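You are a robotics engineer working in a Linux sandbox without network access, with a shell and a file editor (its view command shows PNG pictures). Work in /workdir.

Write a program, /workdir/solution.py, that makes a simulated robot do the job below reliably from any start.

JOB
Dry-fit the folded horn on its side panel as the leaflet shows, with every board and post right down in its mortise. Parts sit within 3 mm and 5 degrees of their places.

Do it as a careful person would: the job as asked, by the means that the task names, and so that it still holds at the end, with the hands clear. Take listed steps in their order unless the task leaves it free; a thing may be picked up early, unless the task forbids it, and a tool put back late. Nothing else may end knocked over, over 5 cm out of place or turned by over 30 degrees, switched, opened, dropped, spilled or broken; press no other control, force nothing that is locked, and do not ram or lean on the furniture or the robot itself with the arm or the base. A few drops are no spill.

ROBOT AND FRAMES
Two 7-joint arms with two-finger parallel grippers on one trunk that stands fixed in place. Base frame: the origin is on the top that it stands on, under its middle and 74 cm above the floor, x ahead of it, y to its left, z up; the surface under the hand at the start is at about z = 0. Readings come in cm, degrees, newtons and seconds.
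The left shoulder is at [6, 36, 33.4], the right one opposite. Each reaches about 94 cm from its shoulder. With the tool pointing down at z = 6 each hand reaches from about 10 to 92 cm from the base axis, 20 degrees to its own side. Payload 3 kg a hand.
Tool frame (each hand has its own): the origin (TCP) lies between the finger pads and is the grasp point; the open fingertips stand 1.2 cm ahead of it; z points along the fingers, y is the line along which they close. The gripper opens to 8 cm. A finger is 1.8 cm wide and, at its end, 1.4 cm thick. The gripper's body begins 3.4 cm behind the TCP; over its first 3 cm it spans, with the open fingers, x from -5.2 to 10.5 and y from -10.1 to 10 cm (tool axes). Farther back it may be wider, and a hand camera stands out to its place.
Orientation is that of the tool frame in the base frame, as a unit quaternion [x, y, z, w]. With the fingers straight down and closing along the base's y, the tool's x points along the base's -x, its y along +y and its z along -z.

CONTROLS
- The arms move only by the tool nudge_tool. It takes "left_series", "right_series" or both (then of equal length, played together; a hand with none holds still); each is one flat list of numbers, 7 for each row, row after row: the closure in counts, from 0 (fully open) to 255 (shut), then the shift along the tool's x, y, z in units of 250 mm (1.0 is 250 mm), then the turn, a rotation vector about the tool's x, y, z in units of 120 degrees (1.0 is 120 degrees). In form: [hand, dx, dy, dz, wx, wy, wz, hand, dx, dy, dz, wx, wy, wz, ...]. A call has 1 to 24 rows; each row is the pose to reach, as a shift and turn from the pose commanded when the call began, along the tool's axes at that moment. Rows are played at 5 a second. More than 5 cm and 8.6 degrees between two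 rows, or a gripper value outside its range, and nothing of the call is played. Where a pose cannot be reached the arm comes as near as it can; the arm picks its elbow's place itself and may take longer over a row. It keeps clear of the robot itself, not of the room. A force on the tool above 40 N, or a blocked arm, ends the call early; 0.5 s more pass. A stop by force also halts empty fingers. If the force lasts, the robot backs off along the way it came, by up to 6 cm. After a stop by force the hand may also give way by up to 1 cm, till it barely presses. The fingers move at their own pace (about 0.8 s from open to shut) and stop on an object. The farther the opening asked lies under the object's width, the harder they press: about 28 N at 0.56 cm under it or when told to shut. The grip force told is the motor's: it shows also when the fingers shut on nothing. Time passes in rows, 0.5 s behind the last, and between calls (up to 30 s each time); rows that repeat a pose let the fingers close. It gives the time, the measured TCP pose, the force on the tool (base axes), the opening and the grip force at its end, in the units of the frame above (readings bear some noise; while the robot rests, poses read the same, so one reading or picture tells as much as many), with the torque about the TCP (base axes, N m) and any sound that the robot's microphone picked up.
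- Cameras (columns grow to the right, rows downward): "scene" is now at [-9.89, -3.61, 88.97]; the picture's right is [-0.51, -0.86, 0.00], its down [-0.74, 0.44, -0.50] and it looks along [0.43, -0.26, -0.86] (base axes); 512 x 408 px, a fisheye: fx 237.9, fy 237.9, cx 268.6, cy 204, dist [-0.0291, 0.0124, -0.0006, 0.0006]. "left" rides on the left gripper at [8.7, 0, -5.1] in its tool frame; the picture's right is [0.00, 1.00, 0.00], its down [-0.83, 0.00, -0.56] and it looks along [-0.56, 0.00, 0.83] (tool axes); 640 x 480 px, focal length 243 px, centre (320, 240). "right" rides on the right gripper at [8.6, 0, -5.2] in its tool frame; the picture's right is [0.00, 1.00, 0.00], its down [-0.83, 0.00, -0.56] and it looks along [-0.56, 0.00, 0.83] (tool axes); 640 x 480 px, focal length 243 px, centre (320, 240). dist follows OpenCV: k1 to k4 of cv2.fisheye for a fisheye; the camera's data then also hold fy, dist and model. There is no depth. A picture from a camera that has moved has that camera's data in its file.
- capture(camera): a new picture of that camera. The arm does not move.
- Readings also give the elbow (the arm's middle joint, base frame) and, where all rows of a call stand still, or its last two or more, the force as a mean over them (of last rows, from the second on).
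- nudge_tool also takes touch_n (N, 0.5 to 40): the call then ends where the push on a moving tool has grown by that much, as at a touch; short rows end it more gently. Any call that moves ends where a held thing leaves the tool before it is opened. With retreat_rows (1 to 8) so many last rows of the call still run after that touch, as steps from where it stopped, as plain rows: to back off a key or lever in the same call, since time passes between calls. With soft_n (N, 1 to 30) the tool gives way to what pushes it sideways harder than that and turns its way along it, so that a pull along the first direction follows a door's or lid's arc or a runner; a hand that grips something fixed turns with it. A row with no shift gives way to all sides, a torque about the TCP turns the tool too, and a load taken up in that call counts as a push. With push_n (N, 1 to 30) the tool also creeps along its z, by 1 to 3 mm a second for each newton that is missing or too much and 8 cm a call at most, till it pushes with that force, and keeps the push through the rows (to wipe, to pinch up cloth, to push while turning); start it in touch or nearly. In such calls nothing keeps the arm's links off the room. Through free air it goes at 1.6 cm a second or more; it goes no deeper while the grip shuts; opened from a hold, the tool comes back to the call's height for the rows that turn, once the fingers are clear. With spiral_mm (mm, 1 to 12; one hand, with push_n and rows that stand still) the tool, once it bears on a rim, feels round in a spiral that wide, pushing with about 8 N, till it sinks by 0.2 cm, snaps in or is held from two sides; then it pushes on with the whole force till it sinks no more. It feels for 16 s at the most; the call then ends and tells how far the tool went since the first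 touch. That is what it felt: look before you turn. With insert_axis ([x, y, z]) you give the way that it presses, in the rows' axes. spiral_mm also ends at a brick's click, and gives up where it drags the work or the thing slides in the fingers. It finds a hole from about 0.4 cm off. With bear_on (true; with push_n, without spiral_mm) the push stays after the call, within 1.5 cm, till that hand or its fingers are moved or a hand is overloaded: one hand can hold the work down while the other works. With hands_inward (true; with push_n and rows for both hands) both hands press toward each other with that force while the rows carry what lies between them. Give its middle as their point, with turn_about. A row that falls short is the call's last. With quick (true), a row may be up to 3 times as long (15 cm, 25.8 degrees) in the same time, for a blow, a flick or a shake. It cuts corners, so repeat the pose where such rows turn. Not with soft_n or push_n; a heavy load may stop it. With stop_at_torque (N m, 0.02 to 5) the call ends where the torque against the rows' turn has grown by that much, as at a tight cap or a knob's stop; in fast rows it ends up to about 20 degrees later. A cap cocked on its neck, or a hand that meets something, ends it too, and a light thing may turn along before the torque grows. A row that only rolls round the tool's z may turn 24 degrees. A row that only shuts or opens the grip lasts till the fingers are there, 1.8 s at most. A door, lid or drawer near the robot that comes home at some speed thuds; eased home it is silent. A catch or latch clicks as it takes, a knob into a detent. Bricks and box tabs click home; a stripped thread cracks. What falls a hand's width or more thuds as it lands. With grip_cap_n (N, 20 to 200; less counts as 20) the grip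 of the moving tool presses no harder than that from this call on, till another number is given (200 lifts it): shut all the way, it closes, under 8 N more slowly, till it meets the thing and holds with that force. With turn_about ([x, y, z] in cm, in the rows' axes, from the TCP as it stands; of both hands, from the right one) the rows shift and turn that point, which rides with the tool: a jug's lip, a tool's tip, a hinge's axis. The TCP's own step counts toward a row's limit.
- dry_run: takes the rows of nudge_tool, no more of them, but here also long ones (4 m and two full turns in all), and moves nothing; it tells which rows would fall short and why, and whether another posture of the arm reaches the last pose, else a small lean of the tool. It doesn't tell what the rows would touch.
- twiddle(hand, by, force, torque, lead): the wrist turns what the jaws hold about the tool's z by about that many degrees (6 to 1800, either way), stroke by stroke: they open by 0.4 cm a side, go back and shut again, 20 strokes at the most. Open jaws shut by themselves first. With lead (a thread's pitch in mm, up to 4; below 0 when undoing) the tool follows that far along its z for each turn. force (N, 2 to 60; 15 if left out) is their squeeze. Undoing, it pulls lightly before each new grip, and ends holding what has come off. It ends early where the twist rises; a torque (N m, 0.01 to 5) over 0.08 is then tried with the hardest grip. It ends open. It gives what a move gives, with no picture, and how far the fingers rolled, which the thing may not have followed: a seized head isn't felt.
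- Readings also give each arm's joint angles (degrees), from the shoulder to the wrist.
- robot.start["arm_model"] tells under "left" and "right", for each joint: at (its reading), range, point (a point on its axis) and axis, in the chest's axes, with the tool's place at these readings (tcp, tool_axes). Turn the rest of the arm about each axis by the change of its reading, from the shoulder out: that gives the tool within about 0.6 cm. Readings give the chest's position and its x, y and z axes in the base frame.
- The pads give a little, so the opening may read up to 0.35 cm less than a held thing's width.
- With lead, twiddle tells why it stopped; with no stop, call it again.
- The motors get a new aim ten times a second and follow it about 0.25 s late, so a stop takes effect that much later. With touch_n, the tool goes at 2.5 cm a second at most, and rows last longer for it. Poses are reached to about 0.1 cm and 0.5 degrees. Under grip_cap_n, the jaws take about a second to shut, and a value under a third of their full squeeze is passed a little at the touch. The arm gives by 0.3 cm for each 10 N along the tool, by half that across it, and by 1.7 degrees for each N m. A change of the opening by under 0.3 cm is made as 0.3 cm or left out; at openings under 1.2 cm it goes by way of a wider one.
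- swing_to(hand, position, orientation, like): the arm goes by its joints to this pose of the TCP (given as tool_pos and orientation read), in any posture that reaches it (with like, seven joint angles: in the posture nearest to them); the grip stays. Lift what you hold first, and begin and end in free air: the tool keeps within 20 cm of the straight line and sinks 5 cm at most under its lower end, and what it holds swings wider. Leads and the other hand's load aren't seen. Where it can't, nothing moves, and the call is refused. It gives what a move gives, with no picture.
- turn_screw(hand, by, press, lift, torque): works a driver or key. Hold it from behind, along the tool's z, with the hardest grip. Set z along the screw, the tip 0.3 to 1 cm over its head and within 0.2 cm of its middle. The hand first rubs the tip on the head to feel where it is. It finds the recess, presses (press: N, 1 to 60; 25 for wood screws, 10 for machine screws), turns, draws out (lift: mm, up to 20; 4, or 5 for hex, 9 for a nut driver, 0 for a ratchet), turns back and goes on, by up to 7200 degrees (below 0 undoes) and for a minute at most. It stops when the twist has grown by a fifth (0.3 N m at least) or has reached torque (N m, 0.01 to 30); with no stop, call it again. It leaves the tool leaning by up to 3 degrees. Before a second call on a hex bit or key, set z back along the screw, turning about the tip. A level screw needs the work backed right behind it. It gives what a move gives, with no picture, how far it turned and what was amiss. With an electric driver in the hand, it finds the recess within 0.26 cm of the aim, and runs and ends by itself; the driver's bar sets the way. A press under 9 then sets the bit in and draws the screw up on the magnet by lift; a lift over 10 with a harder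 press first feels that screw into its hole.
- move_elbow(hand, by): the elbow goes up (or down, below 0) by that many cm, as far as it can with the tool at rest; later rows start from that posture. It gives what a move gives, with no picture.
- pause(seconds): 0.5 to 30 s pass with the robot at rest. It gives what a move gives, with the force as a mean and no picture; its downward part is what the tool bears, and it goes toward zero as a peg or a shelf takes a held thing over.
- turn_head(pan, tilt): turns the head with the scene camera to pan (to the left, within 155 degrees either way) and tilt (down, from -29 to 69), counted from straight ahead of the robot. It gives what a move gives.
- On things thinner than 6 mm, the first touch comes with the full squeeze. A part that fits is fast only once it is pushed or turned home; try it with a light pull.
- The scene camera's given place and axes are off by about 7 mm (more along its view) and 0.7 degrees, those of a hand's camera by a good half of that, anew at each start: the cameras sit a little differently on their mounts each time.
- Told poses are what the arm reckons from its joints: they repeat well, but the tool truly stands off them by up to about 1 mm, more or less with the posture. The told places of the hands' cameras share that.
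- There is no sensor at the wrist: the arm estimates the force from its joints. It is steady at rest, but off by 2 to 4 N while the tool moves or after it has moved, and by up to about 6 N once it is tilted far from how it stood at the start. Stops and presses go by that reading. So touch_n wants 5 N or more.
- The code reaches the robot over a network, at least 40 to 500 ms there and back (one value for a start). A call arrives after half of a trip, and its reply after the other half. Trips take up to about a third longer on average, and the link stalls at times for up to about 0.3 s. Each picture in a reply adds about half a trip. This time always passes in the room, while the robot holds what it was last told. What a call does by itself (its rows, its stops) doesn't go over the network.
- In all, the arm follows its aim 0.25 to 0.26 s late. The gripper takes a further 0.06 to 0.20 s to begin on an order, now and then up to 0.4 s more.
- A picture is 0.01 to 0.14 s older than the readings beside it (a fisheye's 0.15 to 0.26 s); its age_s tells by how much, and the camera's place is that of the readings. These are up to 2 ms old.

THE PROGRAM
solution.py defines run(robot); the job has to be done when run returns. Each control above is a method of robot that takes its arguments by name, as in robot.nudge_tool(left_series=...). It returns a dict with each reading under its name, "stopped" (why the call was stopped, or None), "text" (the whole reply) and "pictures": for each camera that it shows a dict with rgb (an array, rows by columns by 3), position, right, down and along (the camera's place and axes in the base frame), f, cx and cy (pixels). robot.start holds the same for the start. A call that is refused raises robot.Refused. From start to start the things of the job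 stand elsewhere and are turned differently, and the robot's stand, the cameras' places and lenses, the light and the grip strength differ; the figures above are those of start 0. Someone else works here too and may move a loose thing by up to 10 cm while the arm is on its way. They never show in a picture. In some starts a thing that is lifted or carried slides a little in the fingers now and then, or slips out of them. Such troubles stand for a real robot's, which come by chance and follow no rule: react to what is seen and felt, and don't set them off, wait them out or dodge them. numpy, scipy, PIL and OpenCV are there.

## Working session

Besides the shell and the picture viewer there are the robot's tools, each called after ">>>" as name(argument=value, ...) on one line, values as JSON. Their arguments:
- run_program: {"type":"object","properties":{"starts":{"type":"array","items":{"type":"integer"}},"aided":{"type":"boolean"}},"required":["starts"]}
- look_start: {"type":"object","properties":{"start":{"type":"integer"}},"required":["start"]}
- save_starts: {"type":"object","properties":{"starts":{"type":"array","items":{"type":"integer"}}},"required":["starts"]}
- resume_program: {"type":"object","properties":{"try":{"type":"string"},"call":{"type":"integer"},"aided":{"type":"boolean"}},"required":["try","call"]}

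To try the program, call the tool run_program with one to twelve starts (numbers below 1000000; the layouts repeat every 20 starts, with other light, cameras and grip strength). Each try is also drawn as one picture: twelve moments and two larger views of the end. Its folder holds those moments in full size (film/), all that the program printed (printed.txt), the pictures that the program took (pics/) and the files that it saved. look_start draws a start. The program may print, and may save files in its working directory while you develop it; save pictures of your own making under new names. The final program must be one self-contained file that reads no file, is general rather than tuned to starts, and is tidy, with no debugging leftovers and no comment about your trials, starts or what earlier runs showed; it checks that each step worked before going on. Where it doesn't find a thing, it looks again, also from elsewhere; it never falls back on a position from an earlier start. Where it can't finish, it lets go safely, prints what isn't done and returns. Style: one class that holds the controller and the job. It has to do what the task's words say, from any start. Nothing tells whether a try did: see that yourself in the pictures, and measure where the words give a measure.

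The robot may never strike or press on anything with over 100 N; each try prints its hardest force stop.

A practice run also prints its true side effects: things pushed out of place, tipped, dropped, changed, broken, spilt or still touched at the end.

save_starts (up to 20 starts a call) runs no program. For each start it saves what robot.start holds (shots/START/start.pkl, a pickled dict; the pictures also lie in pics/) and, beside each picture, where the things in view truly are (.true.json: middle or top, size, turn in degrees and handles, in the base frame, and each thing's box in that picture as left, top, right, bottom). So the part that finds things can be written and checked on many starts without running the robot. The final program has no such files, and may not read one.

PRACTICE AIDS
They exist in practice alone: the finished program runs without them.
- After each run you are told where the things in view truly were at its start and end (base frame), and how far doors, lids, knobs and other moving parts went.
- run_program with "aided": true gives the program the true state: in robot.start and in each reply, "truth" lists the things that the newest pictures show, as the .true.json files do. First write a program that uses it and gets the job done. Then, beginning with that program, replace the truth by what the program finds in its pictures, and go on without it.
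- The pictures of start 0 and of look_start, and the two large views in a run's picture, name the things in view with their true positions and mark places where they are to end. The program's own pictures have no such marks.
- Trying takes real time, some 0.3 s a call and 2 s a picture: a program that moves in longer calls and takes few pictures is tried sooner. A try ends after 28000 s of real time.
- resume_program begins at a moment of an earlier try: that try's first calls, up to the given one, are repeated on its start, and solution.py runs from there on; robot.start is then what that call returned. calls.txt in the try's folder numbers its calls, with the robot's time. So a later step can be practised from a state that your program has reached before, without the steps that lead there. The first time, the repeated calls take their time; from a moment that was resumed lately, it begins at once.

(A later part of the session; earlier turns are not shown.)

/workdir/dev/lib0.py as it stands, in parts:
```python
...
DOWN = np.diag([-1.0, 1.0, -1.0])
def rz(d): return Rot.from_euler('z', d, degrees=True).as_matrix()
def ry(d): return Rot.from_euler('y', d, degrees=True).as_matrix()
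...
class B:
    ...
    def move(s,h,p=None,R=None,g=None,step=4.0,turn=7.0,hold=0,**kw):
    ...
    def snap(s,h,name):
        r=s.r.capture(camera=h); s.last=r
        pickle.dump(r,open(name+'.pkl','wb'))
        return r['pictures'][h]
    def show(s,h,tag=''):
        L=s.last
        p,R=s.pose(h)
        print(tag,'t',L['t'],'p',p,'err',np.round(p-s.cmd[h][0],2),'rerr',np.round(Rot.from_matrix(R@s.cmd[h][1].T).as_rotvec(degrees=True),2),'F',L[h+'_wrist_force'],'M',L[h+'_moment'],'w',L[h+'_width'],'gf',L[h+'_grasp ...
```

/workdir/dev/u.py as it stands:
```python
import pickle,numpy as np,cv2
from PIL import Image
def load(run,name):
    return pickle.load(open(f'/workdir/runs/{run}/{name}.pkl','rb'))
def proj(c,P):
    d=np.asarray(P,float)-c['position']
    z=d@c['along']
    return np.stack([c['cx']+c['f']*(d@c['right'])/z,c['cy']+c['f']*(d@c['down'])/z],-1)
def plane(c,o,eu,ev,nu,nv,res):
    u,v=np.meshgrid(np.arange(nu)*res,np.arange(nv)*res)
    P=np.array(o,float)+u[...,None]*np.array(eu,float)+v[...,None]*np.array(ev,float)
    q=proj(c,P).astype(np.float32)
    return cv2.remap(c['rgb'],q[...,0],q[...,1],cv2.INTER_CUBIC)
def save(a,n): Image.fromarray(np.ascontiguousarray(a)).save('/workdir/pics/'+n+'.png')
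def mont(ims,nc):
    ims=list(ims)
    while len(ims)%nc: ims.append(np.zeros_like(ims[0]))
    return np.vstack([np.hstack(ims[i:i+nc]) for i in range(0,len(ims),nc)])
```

View /workdir/pics/a.png

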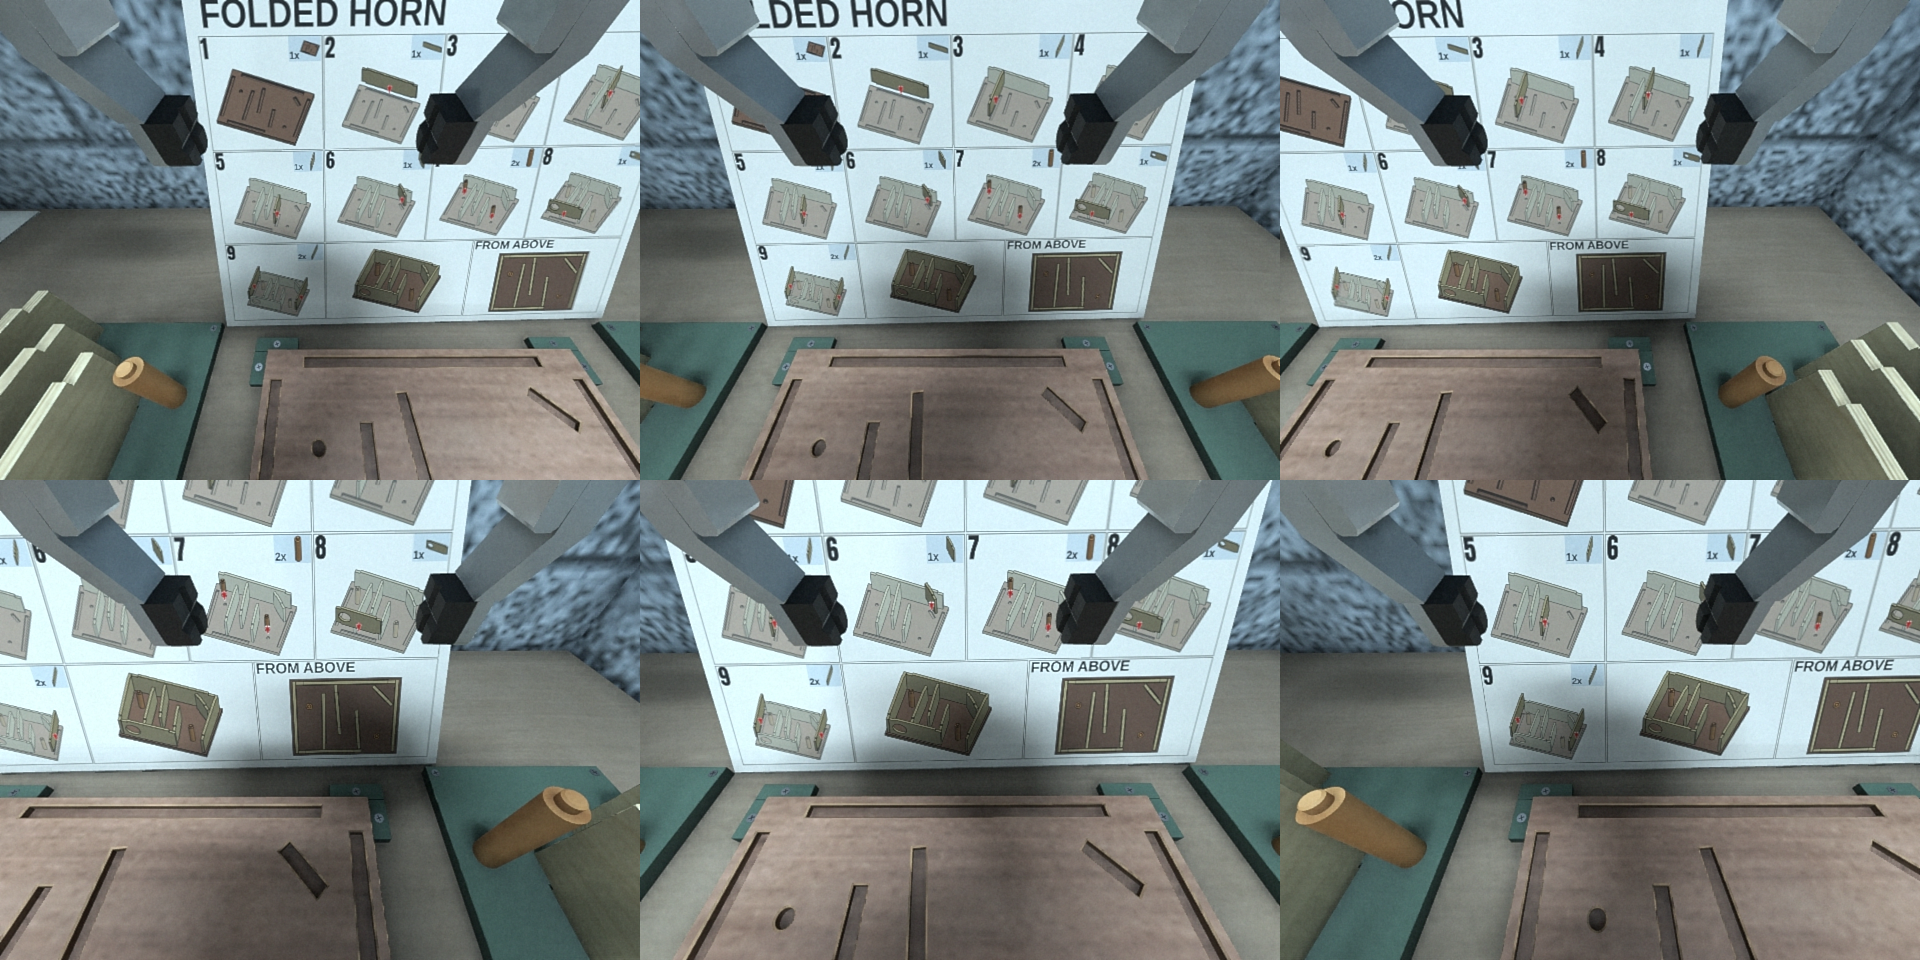

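View /workdir/pics/b.png

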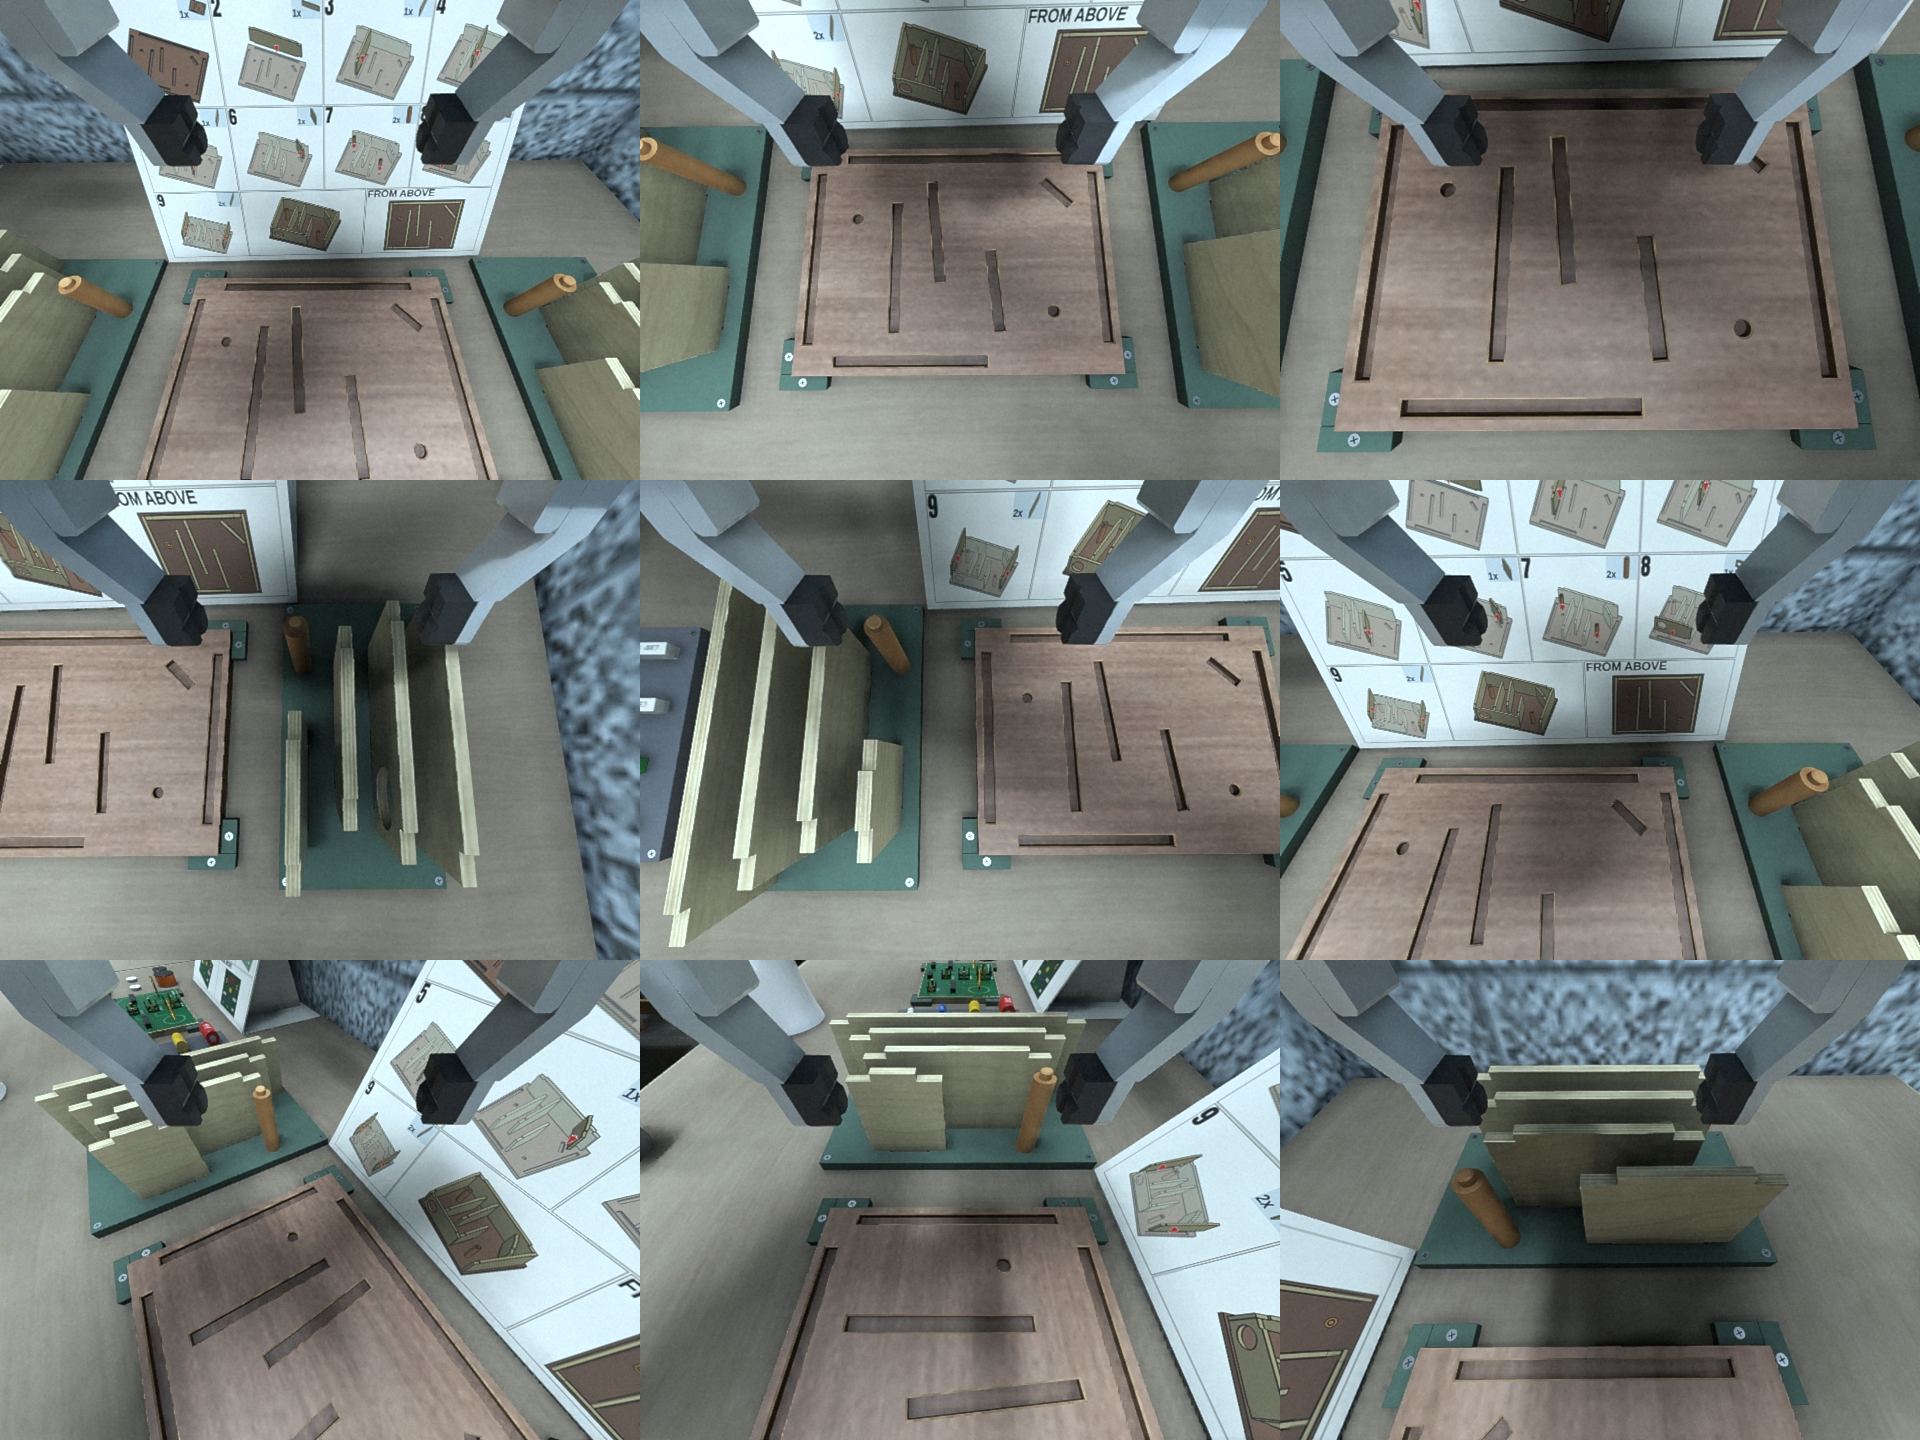

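```bash
cd /workdir/dev; python3 -c "
from u import *
L=lambda k: load('003_start0',f'v{k:02d}')['pictures']['right']
a=plane(L(8),[39+13,-22+17,1.5],[0,-1,0],[-1,0,0],1360,1040,0.025)
save(a,'a')
def crop(k,x0,y0,x1,y1,s):
    im=L(k)['rgb'][::-1,::-1][y0:y1,x0:x1]
    return cv2.resize(np.ascontiguousarray(im),None,fx=s,fy=s,interpolation=cv2.INTER_CUBIC)
save(mont([crop(4,100,160,420,290,5),crop(4,180,50,500,180,5),crop(2,60,30,380,160,5)],1),'b')
"
```

```text
(no output)
```

View /workdir/pics/a.png

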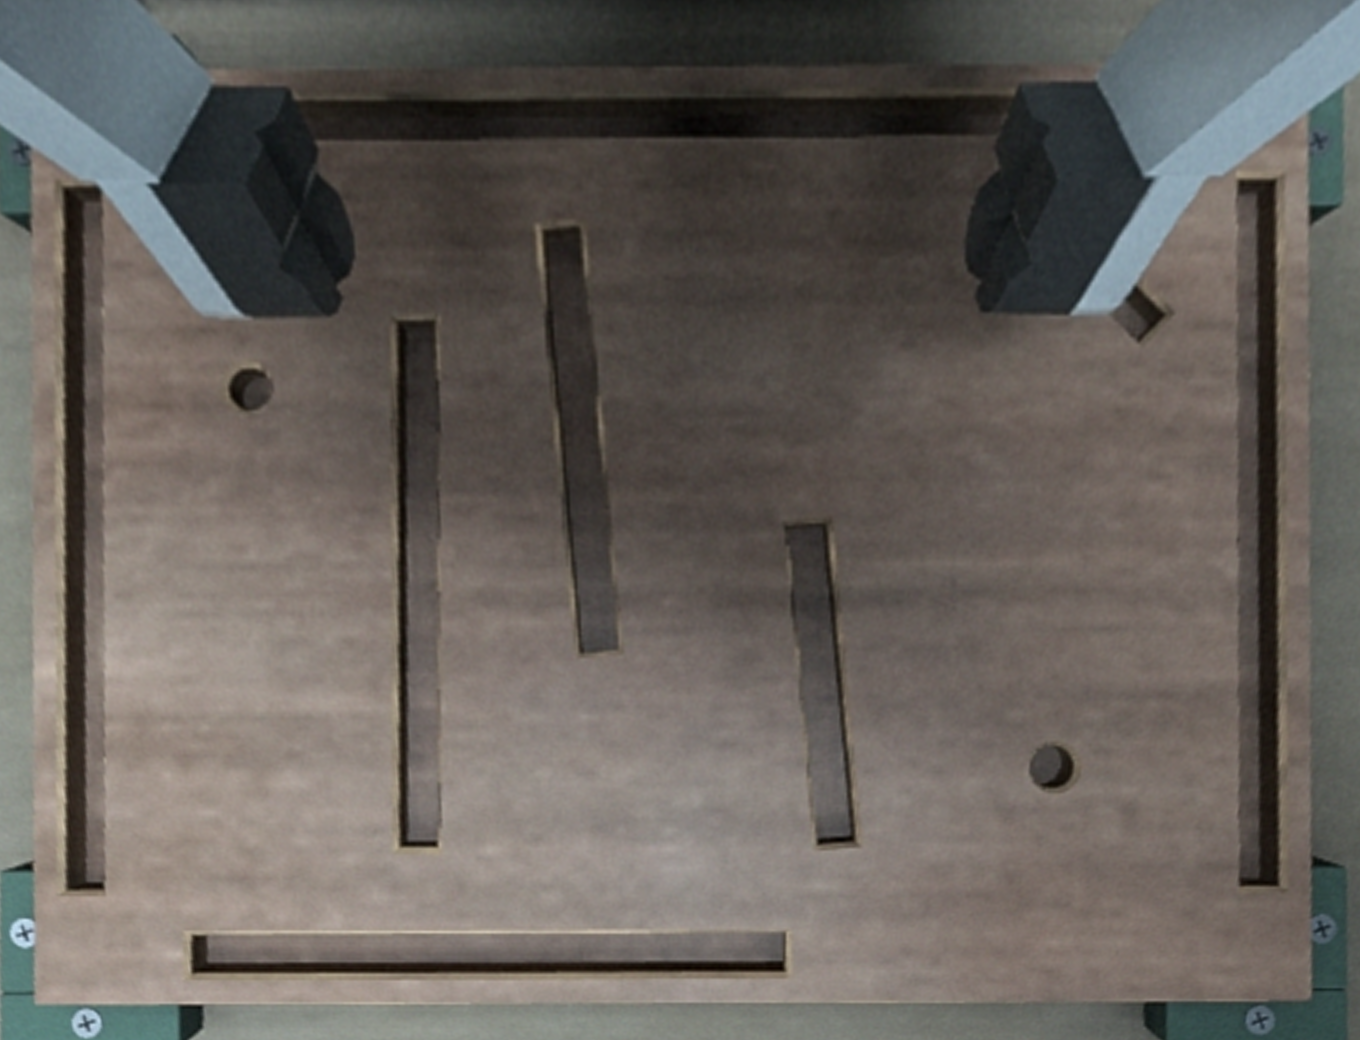

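View /workdir/pics/b.png

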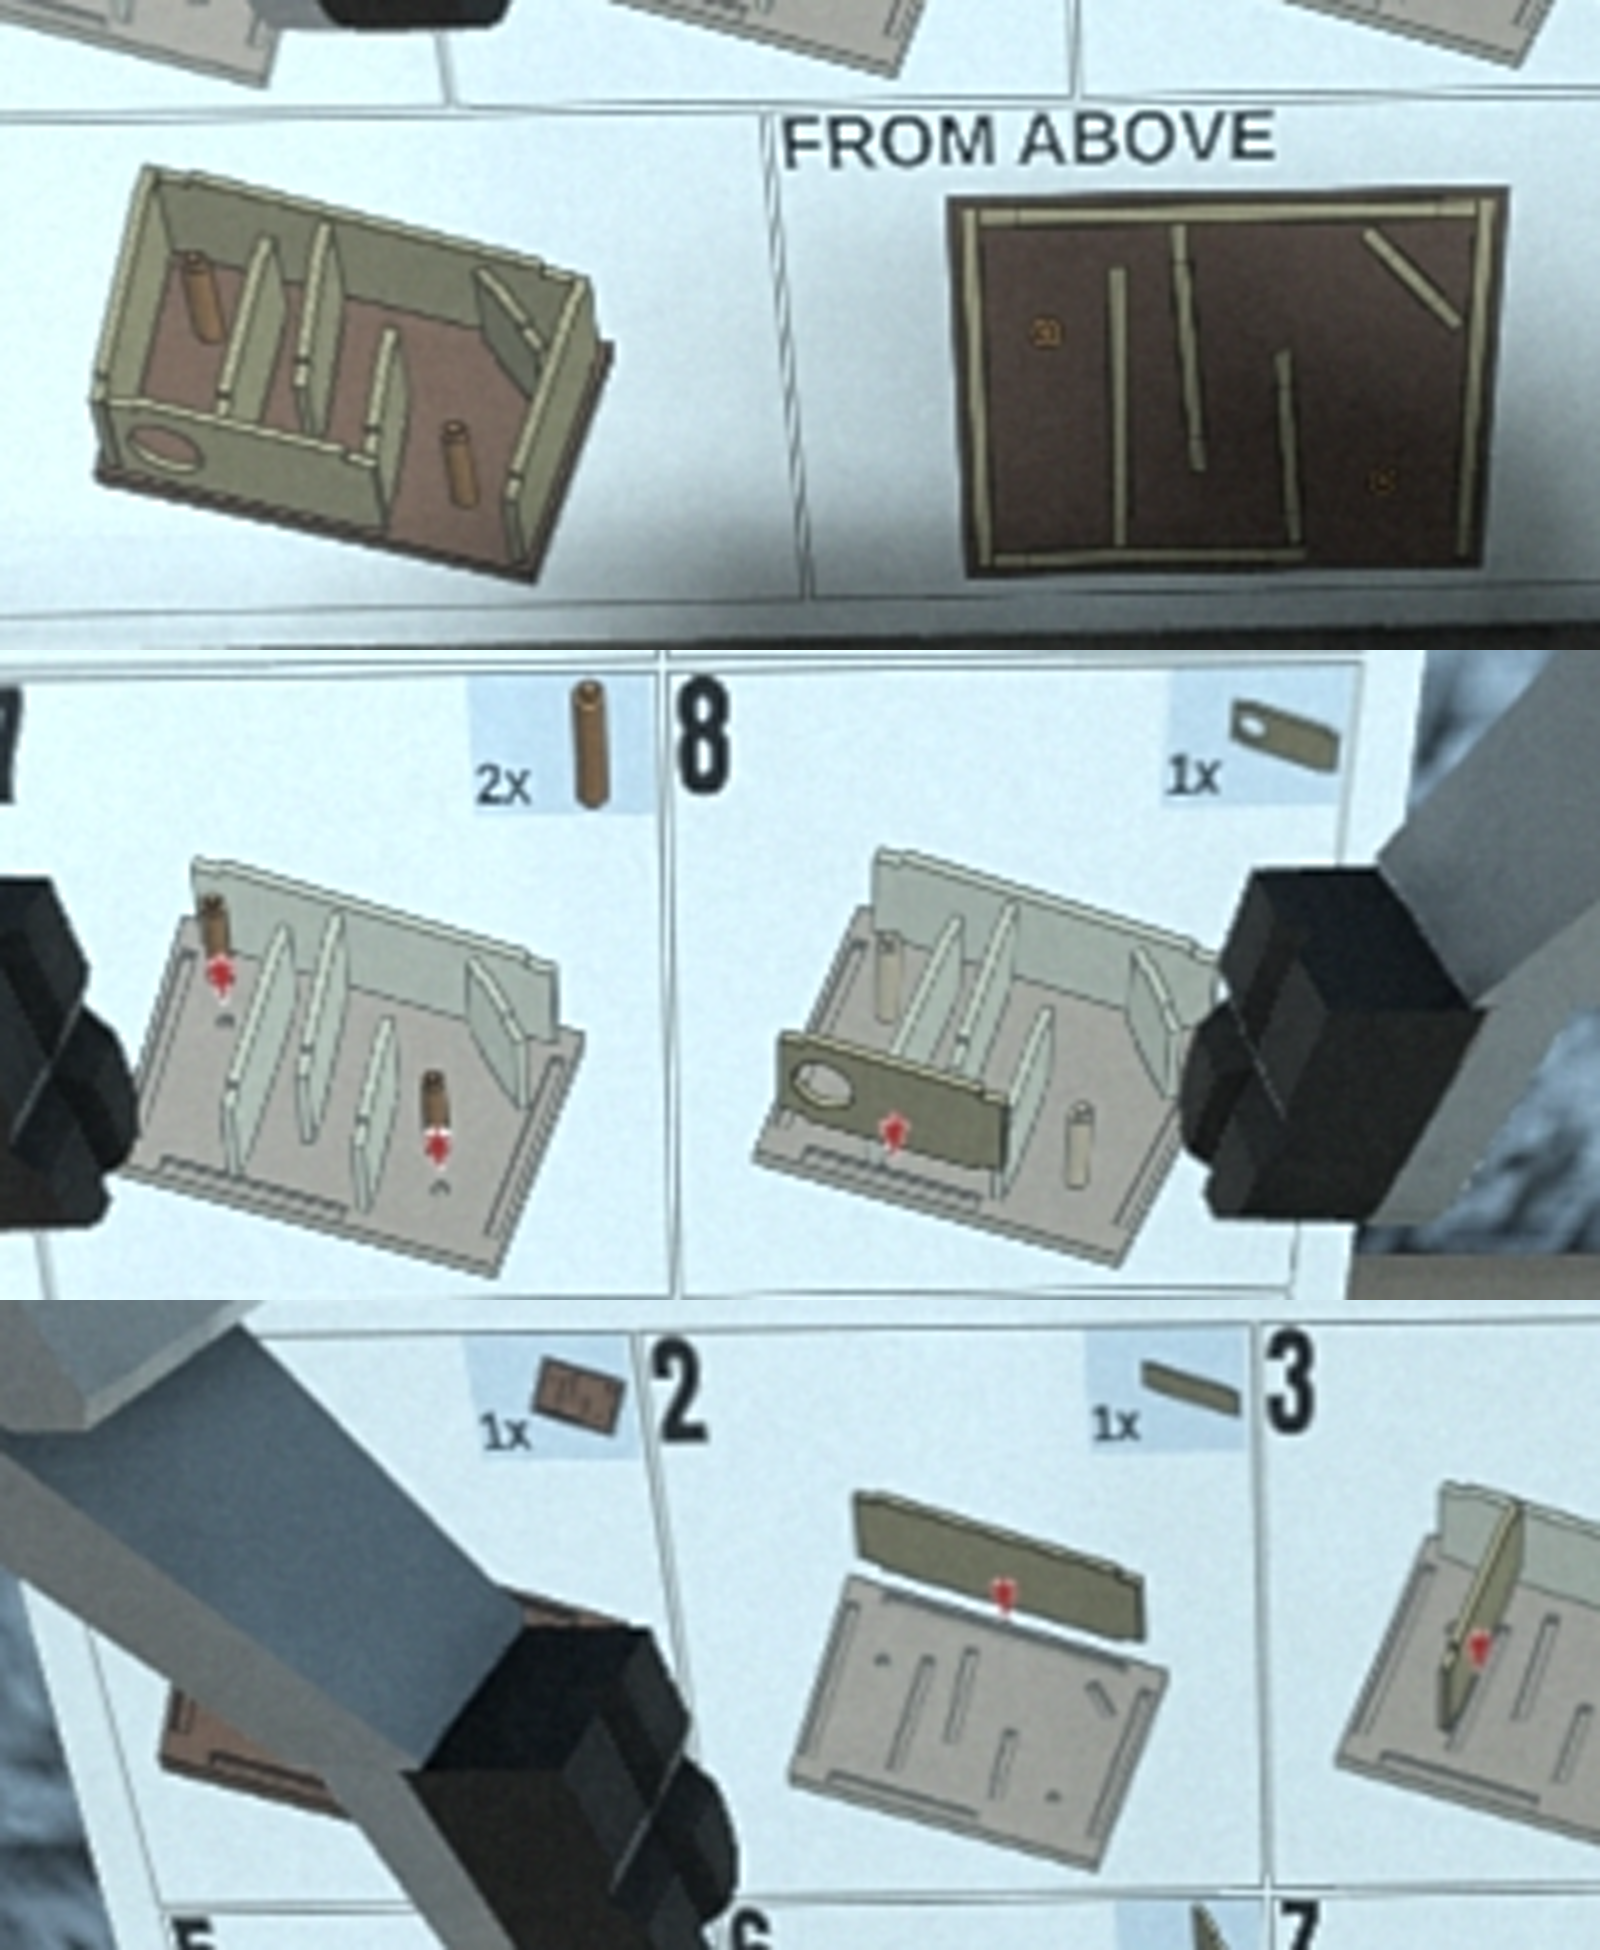

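```bash
cd /workdir/dev; cat > ba0.py <<'EOF'
from u import *
from scipy.spatial.transform import Rotation as Rot
from scipy.optimize import least_squares
from scipy.ndimage import map_coordinates, gaussian_filter
import sys
views=[load('003_start0',f'v{k:02d}')['pictures']['right'] for k in (0,7,8,9,10,11,12,13,14,15,4,5,6)]
# hand-picked rough correspondences: panel corners in rotated pictures
pts={0:[((11,15),(198,278)),((11,-15),(438,277))],
1:[((-11,15),(793-640,376)),((-11,-15),(1128-640,374)),((11,-15),(1101-640,147)),((3.46,9.92),(858-640,219)),((-5.44,-8.9),(1053-640,311))],
2:[((-11,15),(1336-1280,431)),((-11,-15),(1858-1280,428)),((3.46,9.92),(1447-1280,190)),((-5.44,-8.9),(1742-1280,328))],
3:[((-11,-15),(222,853-480)),((11,-15),(230,630-480)),((-5.44,-8.9),(158,793-480))],
4:[((-11,15),(978-640,853-480)),((11,15),(975-640,627-480)),((-5.44,-8.9),(1234-640,790-480))],
7:[((-11,15),(830-640,1208-960)),((11,15),(1085-640,1208-960)),((3.46,9.92),(1003-640,1265-960))],
9:[((11,-15),(1420-1280,1347-960)),((-11,-15),(1771-1280,1345-960))]}
def cam(v,x):
    R=np.stack([v['right'],v['down'],v['along']],1)
    return v['position']+R@x[:3],R@Rot.from_rotvec(x[3:6]).as_matrix(),v['f']*(1+x[6])
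def pr(v,x,P):
    p,R,f=cam(v,x); d=(P-p)@R
    return np.array([v['cx'],v['cy']])+f*d[...,:2]/d[...,2:]
def res(x):
    o=[]
    for k,l in pts.items():
        for (X,Y),(a,b) in l:
            o+=list(pr(views[k],x,np.array([39+X,-22+Y,1.5])+x[7:10])-np.array([639-a,479-b]))
    return np.array(o)
r=least_squares(res,np.zeros(10)); print(r.x.round(4),np.degrees(r.x[3:6]),r.fun.round(1))
r=least_squares(lambda x:np.r_[res(x),x[6]*1e4],np.zeros(10)); print(r.x.round(4),np.degrees(r.x[3:6]),r.fun.round(1))
EOF
python3 ba0.py
python3 -c "
import pickle,numpy as np
for s in range(0,20,3):
    d=pickle.load(open(f'/workdir/shots/{s}/start.pkl','rb'))
    print(s,d['arm_model']['right']['point'][0],d['arm_model']['left']['point'][0],d['pictures']['scene']['position'],d['pictures']['scene']['f'],d['pictures']['left']['f'],d['pictures']['right']['along'])
"
```

```text
[-2.9390e-01  4.9200e-01  1.1279e+00  2.7000e-03  4.3000e-03  5.6000e-03
  1.1000e-03  7.5500e-02 -3.8600e-02 -9.5900e-02] [0.15250995 0.24610848 0.32311472] [-0.6  0.2  0.1  0.3  0.4  0.5  2.3  0.6  0.2  0.6 -0.1 -0.1 -0.3  1.1
 -0.4  0.2 -1.1 -0.6 -0.5 -0.4 -0.3  0.5  3.6 -1.7 -0.7  1.1  0.8  1.5
 -1.5 -1.7 -0.1 -0.8 -0.7  1.  -0.5 -0.2  0.9  0.4  0.1 -0.4 -1.6 -0.6
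  1.1 -0.2]
[-0.2963  0.4919  1.1479  0.0027  0.0044  0.0057  0.      0.075  -0.0392
 -0.0977] [0.15574303 0.25005788 0.32418624] [-0.7  0.2  0.2  0.3  0.3  0.6  2.3  0.7  0.2  0.5 -0.1 -0.1 -0.3  1.2
 -0.4  0.2 -1.2 -0.7 -0.4 -0.4 -0.3  0.5  3.6 -1.6 -0.7  1.   0.7  1.5
 -1.5 -1.7 -0.1 -0.9 -0.7  1.  -0.5 -0.2  0.9  0.4  0.1 -0.4 -1.6 -0.6
  1.1 -0.2  0. ]
0 [6.0, -36.0, 0.0] [6.0, 36.0, 0.0] [-9.89 -3.61 88.97] 237.9 242.8 [ 5.626e-01  3.000e-04 -8.267e-01]
3 [6.0, -36.0, 0.0] [6.0, 36.0, 0.0] [-6.69  0.5  90.1 ] 237.9 242.8 [ 0.5638  0.0014 -0.8259]
6 [6.0, -36.0, 0.0] [6.0, 36.0, 0.0] [-10.14   0.59  87.96] 237.9 242.8 [ 5.620e-01  1.000e-04 -8.272e-01]
9 [6.0, -36.0, 0.0] [6.0, 36.0, 0.0] [-7.36  1.54 91.14] 237.9 242.8 [ 5.629e-01  2.000e-04 -8.265e-01]
12 [6.0, -36.0, 0.0] [6.0, 36.0, 0.0] [-8.85 -3.87 90.15] 237.9 242.8 [ 0.5629 -0.0018 -0.8265]
15 [6.0, -36.0, 0.0] [6.0, 36.0, 0.0] [-10.77  -3.81  88.4 ] 237.9 242.8 [ 0.562   0.0014 -0.8271]
18 [6.0, -36.0, 0.0] [6.0, 36.0, 0.0] [-10.15  -0.66  87.95] 237.9 242.8 [ 0.563  -0.001  -0.8264]
```

```bash
cd /workdir/dev; cat > ik0.py <<'EOF'
import pickle,numpy as np
from scipy.spatial.transform import Rotation as Rot
from scipy.optimize import least_squares
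from lib0 import *
st=pickle.load(open('/workdir/shots/0/start.pkl','rb'))
class Arm:
    def __init__(s,m,chest):
        s.at=np.array(m['at']); s.rng=np.array(m['range']); s.pt=np.array(m['point'])+chest; s.ax=np.array(m['axis']); s.ax/=np.linalg.norm(s.ax,axis=1)[:,None]
        s.tcp=np.array(m['tcp'])+chest; s.R=np.array(m['tool_axes']).T
    def fk(s,q,full=False):
        R=np.eye(3); t=np.zeros(3); P=[];A=[]
        Rs=Rot.from_rotvec(s.ax*np.radians(q-s.at)[:,None]).as_matrix()
        for i in range(7):
            P.append(R@s.pt[i]+t);A.append(R@s.ax[i])
            t=t+R@(s.pt[i]-Rs[i]@s.pt[i]); R=R@Rs[i]
        return (R@s.tcp+t,R@s.R,np.array(P),np.array(A)) if full else (R@s.tcp+t,R@s.R)
    def ik(s,p,R,q0,m=2):
        def f(q):
            a,b=s.fk(q); return np.r_[a-p,Rot.from_matrix(b@R.T).as_rotvec()*30,(q-q0)*1e-3]
        r=least_squares(f,np.clip(q0,s.rng[:,0]+m+.01,s.rng[:,1]-m-.01),bounds=(s.rng[:,0]+m,s.rng[:,1]-m))
        return r.x,np.linalg.norm(r.fun[:6])
A={h:Arm(st['arm_model'][h],np.array([0,0,33.4])) for h in ('left','right')}
if __name__=='__main__':
    a=A['right']
    print(a.fk(np.array([-20.0,-13.9,7.9,167.0,4.1,27.0,74.2])))
    rng=np.random.default_rng(0)
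    for z in (8.4,20):
      for d in (18,20,22,24,26,28,30):
        for tilt in (0,10,20):
            p=np.array([6+d,-36,z]); R=ry(tilt)@DOWN
            sols=[]
            for q0 in ([0,0,0,170,0,10,0],[-60,30,60,170,-60,40,30],[0,0,0,170,150,-10,-150],[-80,70,80,170,-80,80,60]):
                q,e=a.ik(p,R,np.array(q0,float))
                sols.append(str(q.round(0).astype(int).tolist()) if e<0.02 else '-')
            print(z,d,tilt,*sols)
EOF
python3 ik0.py
```

```text
(array([ 38.99302363, -43.72767583,  14.76527566]), array([[ 3.43664338e-03,  9.99990031e-01, -2.85971877e-03],
       [ 9.99994429e-01, -3.43624263e-03,  1.16715986e-04],
       [ 1.06867905e-04, -2.85994211e-03, -9.99996229e-01]]))
8.4 18 0 - [78, 15, -98, 172, -123, -18, 105] [-53, 5, 61, 165, 162, -14, -155] [78, 15, -98, 172, -123, -18, 105]
8.4 18 10 - - [-34, 13, 39, 158, 162, -23, -157] -
8.4 18 20 - - - -
8.4 20 0 - [75, 29, -92, 172, -106, -30, 91] [-38, 6, 45, 161, 162, -15, -156] -
8.4 20 10 - - [-30, 15, 36, 154, 162, -25, -158] -
8.4 20 20 [63, -54, -91, 172, -68, 68, 45] [-117, 55, 89, 172, -68, 68, 45] - [-117, 70, 85, 171, -76, 82, 49]
8.4 22 0 - - [-31, 8, 37, 157, 162, -17, -157] -
8.4 22 10 - - [-28, 16, 33, 151, 162, -27, -158] -
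8.4 22 20 [63, -25, -78, 172, -42, 44, 28] [-113, 38, 92, 170, -56, 54, 38] - [-113, 70, 85, 168, -75, 82, 50]
8.4 24 0 - - [-26, 10, 32, 154, 162, -18, -158] -
8.4 24 10 [64, -39, -87, 172, -67, 47, 43] [-116, 39, 93, 172, -67, 47, 43] [-26, 18, 31, 147, 162, -28, -159] [-117, 71, 85, 170, -84, 76, 51]
8.4 24 20 [0, -6, 0, 171, 0, 35, 0] [-108, 36, 90, 167, -53, 53, 37] - [-109, 71, 84, 164, -74, 82, 50]
8.4 26 0 - - [-23, 13, 28, 150, 162, -20, -158] -
8.4 26 10 [60, -17, -73, 172, -39, 29, 26] [-111, 35, 91, 169, -63, 44, 42] [-24, 20, 29, 143, 162, -30, -160] [-112, 71, 84, 167, -83, 76, 51]
8.4 26 20 [0, -4, 0, 168, 0, 36, 0] [-103, 34, 88, 164, -50, 51, 35] - [-105, 71, 84, 161, -73, 82, 50]
8.4 28 0 [65, -17, -83, 172, -59, 19, 40] [-112, 30, 89, 170, -74, 32, 49] [-21, 15, 26, 146, 162, -21, -159] [-115, 70, 83, 169, -93, 69, 53]
8.4 28 10 [0, -5, 0, 171, 0, 24, 0] [-106, 32, 89, 166, -59, 42, 40] - [-108, 71, 84, 163, -82, 76, 52]
8.4 28 20 [0, -1, 0, 164, 0, 37, 0] [-97, 32, 85, 161, -47, 50, 33] - [-102, 71, 83, 157, -72, 82, 50]
8.4 30 0 [58, -7, -68, 172, -30, 12, 21] [-106, 26, 86, 167, -69, 28, 46] [-20, 17, 24, 143, 162, -23, -159] [-111, 71, 83, 165, -92, 70, 54]
8.4 30 10 [0, -2, 0, 167, 0, 25, 0] [-100, 30, 86, 163, -55, 40, 38] - [-105, 71, 83, 160, -81, 76, 52]
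8.4 30 20 [0, 1, 0, 160, 0, 38, 0] [-92, 30, 81, 158, -43, 50, 32] - [-98, 71, 83, 154, -72, 82, 50]
20 18 0 - - - -
20 18 10 - - - -
20 18 20 [56, -88, -68, 172, -53, 104, 50] [-124, 88, 112, 172, -53, 104, 50] - [-123, 91, 111, 172, -54, 107, 52]
20 20 0 - - - -
20 20 10 - - - -
20 20 20 [43, -59, -53, 172, -37, 80, 33] [-128, 70, 118, 171, -46, 90, 41] - [-119, 88, 110, 168, -55, 105, 52]
20 22 0 - - - -
20 22 10 [55, -86, -67, 172, -60, 96, 48] [-125, 86, 113, 172, -60, 96, 48] - [-122, 91, 111, 172, -62, 100, 51]
20 22 20 [0, -37, 0, 171, 0, 65, 0] [-125, 66, 116, 167, -46, 87, 41] - [-116, 85, 108, 165, -55, 103, 52]
20 24 0 - - - -
20 24 10 [42, -56, -51, 172, -42, 70, 32] [-128, 69, 118, 170, -52, 81, 42] - [-119, 88, 110, 168, -62, 98, 51]
20 24 20 [0, -32, 0, 168, 0, 64, 0] [-121, 62, 115, 164, -45, 84, 40] - [-112, 83, 107, 162, -56, 101, 52]
20 26 0 [56, -85, -69, 172, -68, 87, 48] [-124, 85, 111, 172, -68, 88, 48] - [-122, 90, 109, 172, -71, 93, 50]
20 26 10 [0, -35, 0, 172, 0, 54, 0] [-124, 65, 116, 167, -52, 78, 41] - [-115, 85, 108, 165, -63, 96, 51]
20 26 20 [0, -27, 0, 165, 0, 62, 0] [-118, 59, 113, 161, -45, 82, 40] - [-109, 81, 106, 159, -56, 100, 52]
20 28 0 [40, -51, -51, 172, -47, 57, 33] [-128, 66, 116, 170, -60, 71, 43] - [-119, 87, 108, 168, -71, 90, 50]
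20 28 10 [0, -31, 0, 168, 0, 52, 0] [-121, 61, 114, 164, -52, 76, 41] - [-112, 83, 107, 162, -64, 95, 51]
20 28 20 [0, -23, 0, 162, 0, 62, 0] [-115, 55, 111, 158, -44, 81, 39] - [-106, 79, 105, 155, -56, 98, 51]
20 30 0 [0, -33, 0, 172, 0, 41, 0] [-124, 62, 114, 167, -60, 68, 43] - [-115, 84, 107, 165, -72, 89, 51]
20 30 10 [0, -26, 0, 165, 0, 51, 0] [-118, 57, 112, 161, -51, 74, 40] - [-108, 80, 106, 159, -64, 93, 51]
20 30 20 [0, -19, 0, 158, 0, 61, 0] [-111, 52, 109, 155, -43, 79, 38] - [-103, 77, 104, 152, -57, 97, 51]
```

```bash
cd /workdir; cat > dev/exp2.py <<'EOF'
def run(robot):
    b=B(robot); h='right'
    k=0
    def view(h,c,pitch,yaw=0):
        nonlocal k
        R=rz(yaw)@ry(-pitch)@DOWN
        p=np.array(c)-R@np.array([8.6,0,-5.2])
        b.move(h,p,R,hold=1); b.show(h,str(k)); b.snap(h,f'v{k:02d}'); k+=1
    b.move('left',[42,25,34])
    b.move('right',[40,-20,26],DOWN)
    view('left',[40,12,27],45,-90)
    for g in (0,):
        b.move('right',R=rz(90)@DOWN,hold=1)
        for g in (0,100,160,180,200,220,255):
            b.move('right',g=g,hold=5); b.show('right',f'g{g}')
            if g in (0,180,255):
                b.snap('left',f'gl{g}'); b.snap('right',f'gr{g}')
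    b.move('right',R=DOWN,g=180,hold=3); b.snap('left','gside')
    b.move('left',[42,30,34],DOWN)
    b.move('right',g=0)
    view(h,[38,-18,12],-30)
    view(h,[43,-18,12],-30)
    view(h,[33,-18,12],-30)
    view(h,[36,-29,12],-30)
    view(h,[44,-29,14],-30)
    view(h,[39,-22,20],-20,30)
    view(h,[39,-22,20],-20,-40)
    view(h,[39,-22,24],-20,-90)
    view(h,[39,-22,24],-20,90)
    view(h,[37,-22,30],-20,0)
    view(h,[37,2,28],-25,0)
    view(h,[32,6,22],0,0)
    b.move(h,[39,4.2,14],DOWN,g=180,hold=4); b.snap(h,'pre')
    b.move(h,[39,4.2,8.3],step=1.5,hold=2,touch_n=8); b.show(h,'down'); b.snap(h,'down')
    b.move(h,g=255,hold=5); b.show(h,'grip'); b.snap(h,'grip')
    b.move(h,[39,4.2,9.3],step=.3,hold=2); b.show(h,'up1')
    b.move(h,[39,4.2,19],step=2,hold=2); b.show(h,'up2'); b.snap(h,'up')
    b.move(h,[37.85,-16,19],hold=2); b.show(h,'over'); b.snap(h,'over')
    b.move(h,[37.85,-16,9.8],step=2,hold=2); b.show(h,'hover'); r=b.snap(h,'hover'); print(b.last['truth'])
    for z in (9.4,9.2,9.0,8.8,8.6,8.4,8.2):
        b.move(h,[37.85,-16,z],hold=2); b.show(h,f'z{z}')
    b.snap(h,'in')
    b.move(h,[37.85,-16,8.6],hold=2)
    b.move(h,g=180,hold=4); b.show(h,'open')
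    b.move(h,[37.85,-16,18],hold=1); b.snap(h,'after')
EOF
cat dev/lib0.py dev/exp2.py > solution.py
```

```text
(no output)
```

>>> run_program(starts=[0], aided=true)

```text
start 0: the program ran to its end; ended at 92 s after 72 calls; force stops 0; side effects: none; picture: runs/004_start0/film.png
truly, at the start (base frame, cm): spine board middle [39.0, 11.4, 5.0], turned 0.0 degrees; long divider middle [39.0, 4.2, 5.0], turned 0.0 degrees; medium divider middle [39.0, -48.2, 5.0], turned 0.0 degrees; short divider middle [34.0, -44.6, 5.0], turned 0.0 degrees; deflector board middle [34.0, 0.6, 5.0], turned 0.0 degrees; baffle board middle [39.0, -51.8, 5.0], turned 0.0 degrees; end board middle [39.0, 7.8, 5.0], turned 0.0 degrees; end board middle [39.0, -55.4, 5.0], turned 0.0 degrees; beech brace post middle [46.0, 0.6, 5.0], turned 90.0 degrees; beech brace post middle [46.0, -44.6, 5.0], turned 90.0 degrees; leaflet middle [62.9, -22.7, 13.3], turned -89.0 degrees; ceramic resistor middle [47.5, 26.0, 1.5], turned -90.0 degrees; mortised side panel middle [39.0, -22.0, 0.8], turned -90.0 degrees; ceramic resistor middle [41.8, 26.0, 1.5], turned -90.0 degrees; terminal plug middle [36.1, 26.0, 1.7], turned -90.0 degrees; red capacitor middle [47.6, 34.0, 2.5], turned -90.0 degrees
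truly, at the end (base frame, cm): spine board middle [39.0, 11.4, 5.0], turned 0.0 degrees; long divider middle [37.9, -16.0, 5.3], turned 0.0 degrees; medium divider middle [39.0, -48.2, 5.0], turned 0.0 degrees; short divider middle [34.0, -44.6, 5.0], turned 0.0 degrees; deflector board middle [34.0, 0.6, 5.0], turned 0.0 degrees; baffle board middle [39.0, -51.8, 5.0], turned 0.0 degrees; end board middle [39.0, 7.8, 5.0], turned 0.0 degrees; end board middle [39.0, -55.4, 5.0], turned 0.0 degrees; beech brace post middle [46.0, 0.6, 5.0], turned 90.0 degrees; beech brace post middle [46.0, -44.6, 5.0], turned 90.0 degrees; mortised side panel middle [39.0, -22.0, 0.8], turned -90.0 degrees; leaflet middle [62.9, -22.7, 13.3], turned -89.0 degrees; yellow capacitor middle [41.8, 34.0, 2.2], turned -90.0 degrees; red capacitor middle [47.6, 34.0, 2.5], turned -90.0 degrees; ceramic resistor middle [41.8, 26.0, 1.5], turned -90.0 degrees; terminal plug middle [36.1, 26.0, 1.7], turned -90.0 degrees
6.0, 0.6, 5.0], 'size': [1.8, 1.8, 8.7], 'yaw': 90.0, 'tilt': 0, 'foot_top_z': [0.6, 9.3]}, {'name': 'beech brace post', 'centre': [46.0, -44.6, 5.0], 'size': [1.8, 1.8, 8.7], 'yaw': 90.0, 'tilt': 0, 'foot_top_z': [0.6, 9.3]}, {'name': 'mortised side panel', 'centre': [39.0, -22.0, 0.8], 'size': [30.0, 22.0, 1.5], 'yaw': -90.0, 'tilt': 0, 'foot_top_z': [0.0, 1.5]}, {'name': 'leaflet', 'centre': [62.9, -22.7, 13.3], 'size': [42.0, 19.3, 26.5], 'yaw': -89.0, 'tilt': 0, 'foot_top_z': [0.0, 26.5]}, {'name': 'yellow capacitor', 'centre': [41.8, 34.0, 2.2], 'size': [3.8, 2.0, 2.0], 'yaw': -90.0, 'tilt': 4, 'foot_top_z': [1.1, 3.3]}, {'name': 'red capacitor', 'centre': [47.6, 34.0, 2.5], 'size': [4.6, 2.6, 2.6], 'yaw': -90.0, 'tilt': 3, 'foot_top_z': [1.1, 3.9]}, {'name': 'ceramic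 resistor', 'centre': [41.8, 26.0, 1.5], 'size': [4.8, 1.3, 2.1], 'yaw': -90.0, 'tilt': 0, 'foot_top_z': [0.4, 2.5]}, {'name': 'terminal plug', 'centre': [36.1, 26.0, 1.7], 'size': [2.7, 1.5, 2.6], 'yaw': -90.0, 'tilt': 0, 'foot_top_z': [0.4, 3.0]}]
z9.4 t 79.8 p [ 37.86 -16.     9.37] err [ 0.01  0.   -0.03] rerr [0.23 0.11 0.11] F [1.1, 0.2, 1.1] M [0.05, 0.01, 0.06] w 0.87 gf 28.8 J [20.4, 3.1, 11.2, 160.4, -1.6, 16.5, 33.0]
z9.2 t 80.9 p [ 37.87 -16.02   9.18] err [ 0.02 -0.02 -0.02] rerr [0.23 0.   0.11] F [0.6, 0.8, 0.6] M [0.09, 0.14, 0.02] w 0.87 gf 28.0 J [20.4, 3.6, 11.2, 160.3, -1.9, 16.2, 33.2]
z9.0 t 82.1 p [ 37.89 -16.04   8.96] err [ 0.04 -0.04 -0.04] rerr [0.11 0.   0.11] F [0.5, 1.1, 0.4] M [-0.17, 0.0, 0.02] w 0.87 gf 27.8 J [20.4, 4.0, 11.0, 160.3, -2.4, 15.7, 33.7]
z8.8 t 83.3 p [ 37.87 -16.05   8.77] err [ 0.02 -0.05 -0.03] rerr [0.11 0.11 0.11] F [0.6, 0.6, -0.4] M [-0.04, 0.14, 0.22] w 0.87 gf 27.1 J [20.4, 4.4, 10.9, 160.2, -2.6, 15.4, 33.7]
z8.6 t 84.5 p [ 37.88 -16.06   8.6 ] err [ 0.03 -0.06  0.  ] rerr [0.23 0.11 0.11] F [0.3, 0.0, -0.2] M [-0.06, 0.05, 0.19] w 0.87 gf 28.6 J [20.4, 4.8, 10.8, 160.2, -2.8, 15.1, 33.8]
z8.4 t 85.6 p [ 37.88 -16.04   8.6 ] err [ 0.03 -0.04  0.2 ] rerr [0.11 0.11 0.11] F [-1.3, -0.8, 6.0] M [-0.13, 0.0, 0.21] w 0.87 gf 27.8 J [20.5, 4.9, 10.8, 160.1, -3.1, 15.1, 34.1]
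z8.2 t 86.8 p [ 37.89 -16.02   8.6 ] err [ 0.04 -0.02  0.4 ] rerr [0.   0.   0.11] F [-3.1, -1.3, 12.5] M [-0.15, 0.26, 0.15] w 0.87 gf 27.8 J [20.5, 4.9, 10.7, 160.1, -3.3, 15.1, 34.3]
open t 90.0 p [ 37.9  -16.03   8.6 ] err [ 0.05 -0.03  0.  ] rerr [0.11 0.   0.11] F [0.3, 0.0, 0.7] M [-0.05, 0.07, 0.19] w 2.37 gf 0.1 J [20.5, 4.9, 10.8, 160.1, -3.0, 15.1, 34.0]
```

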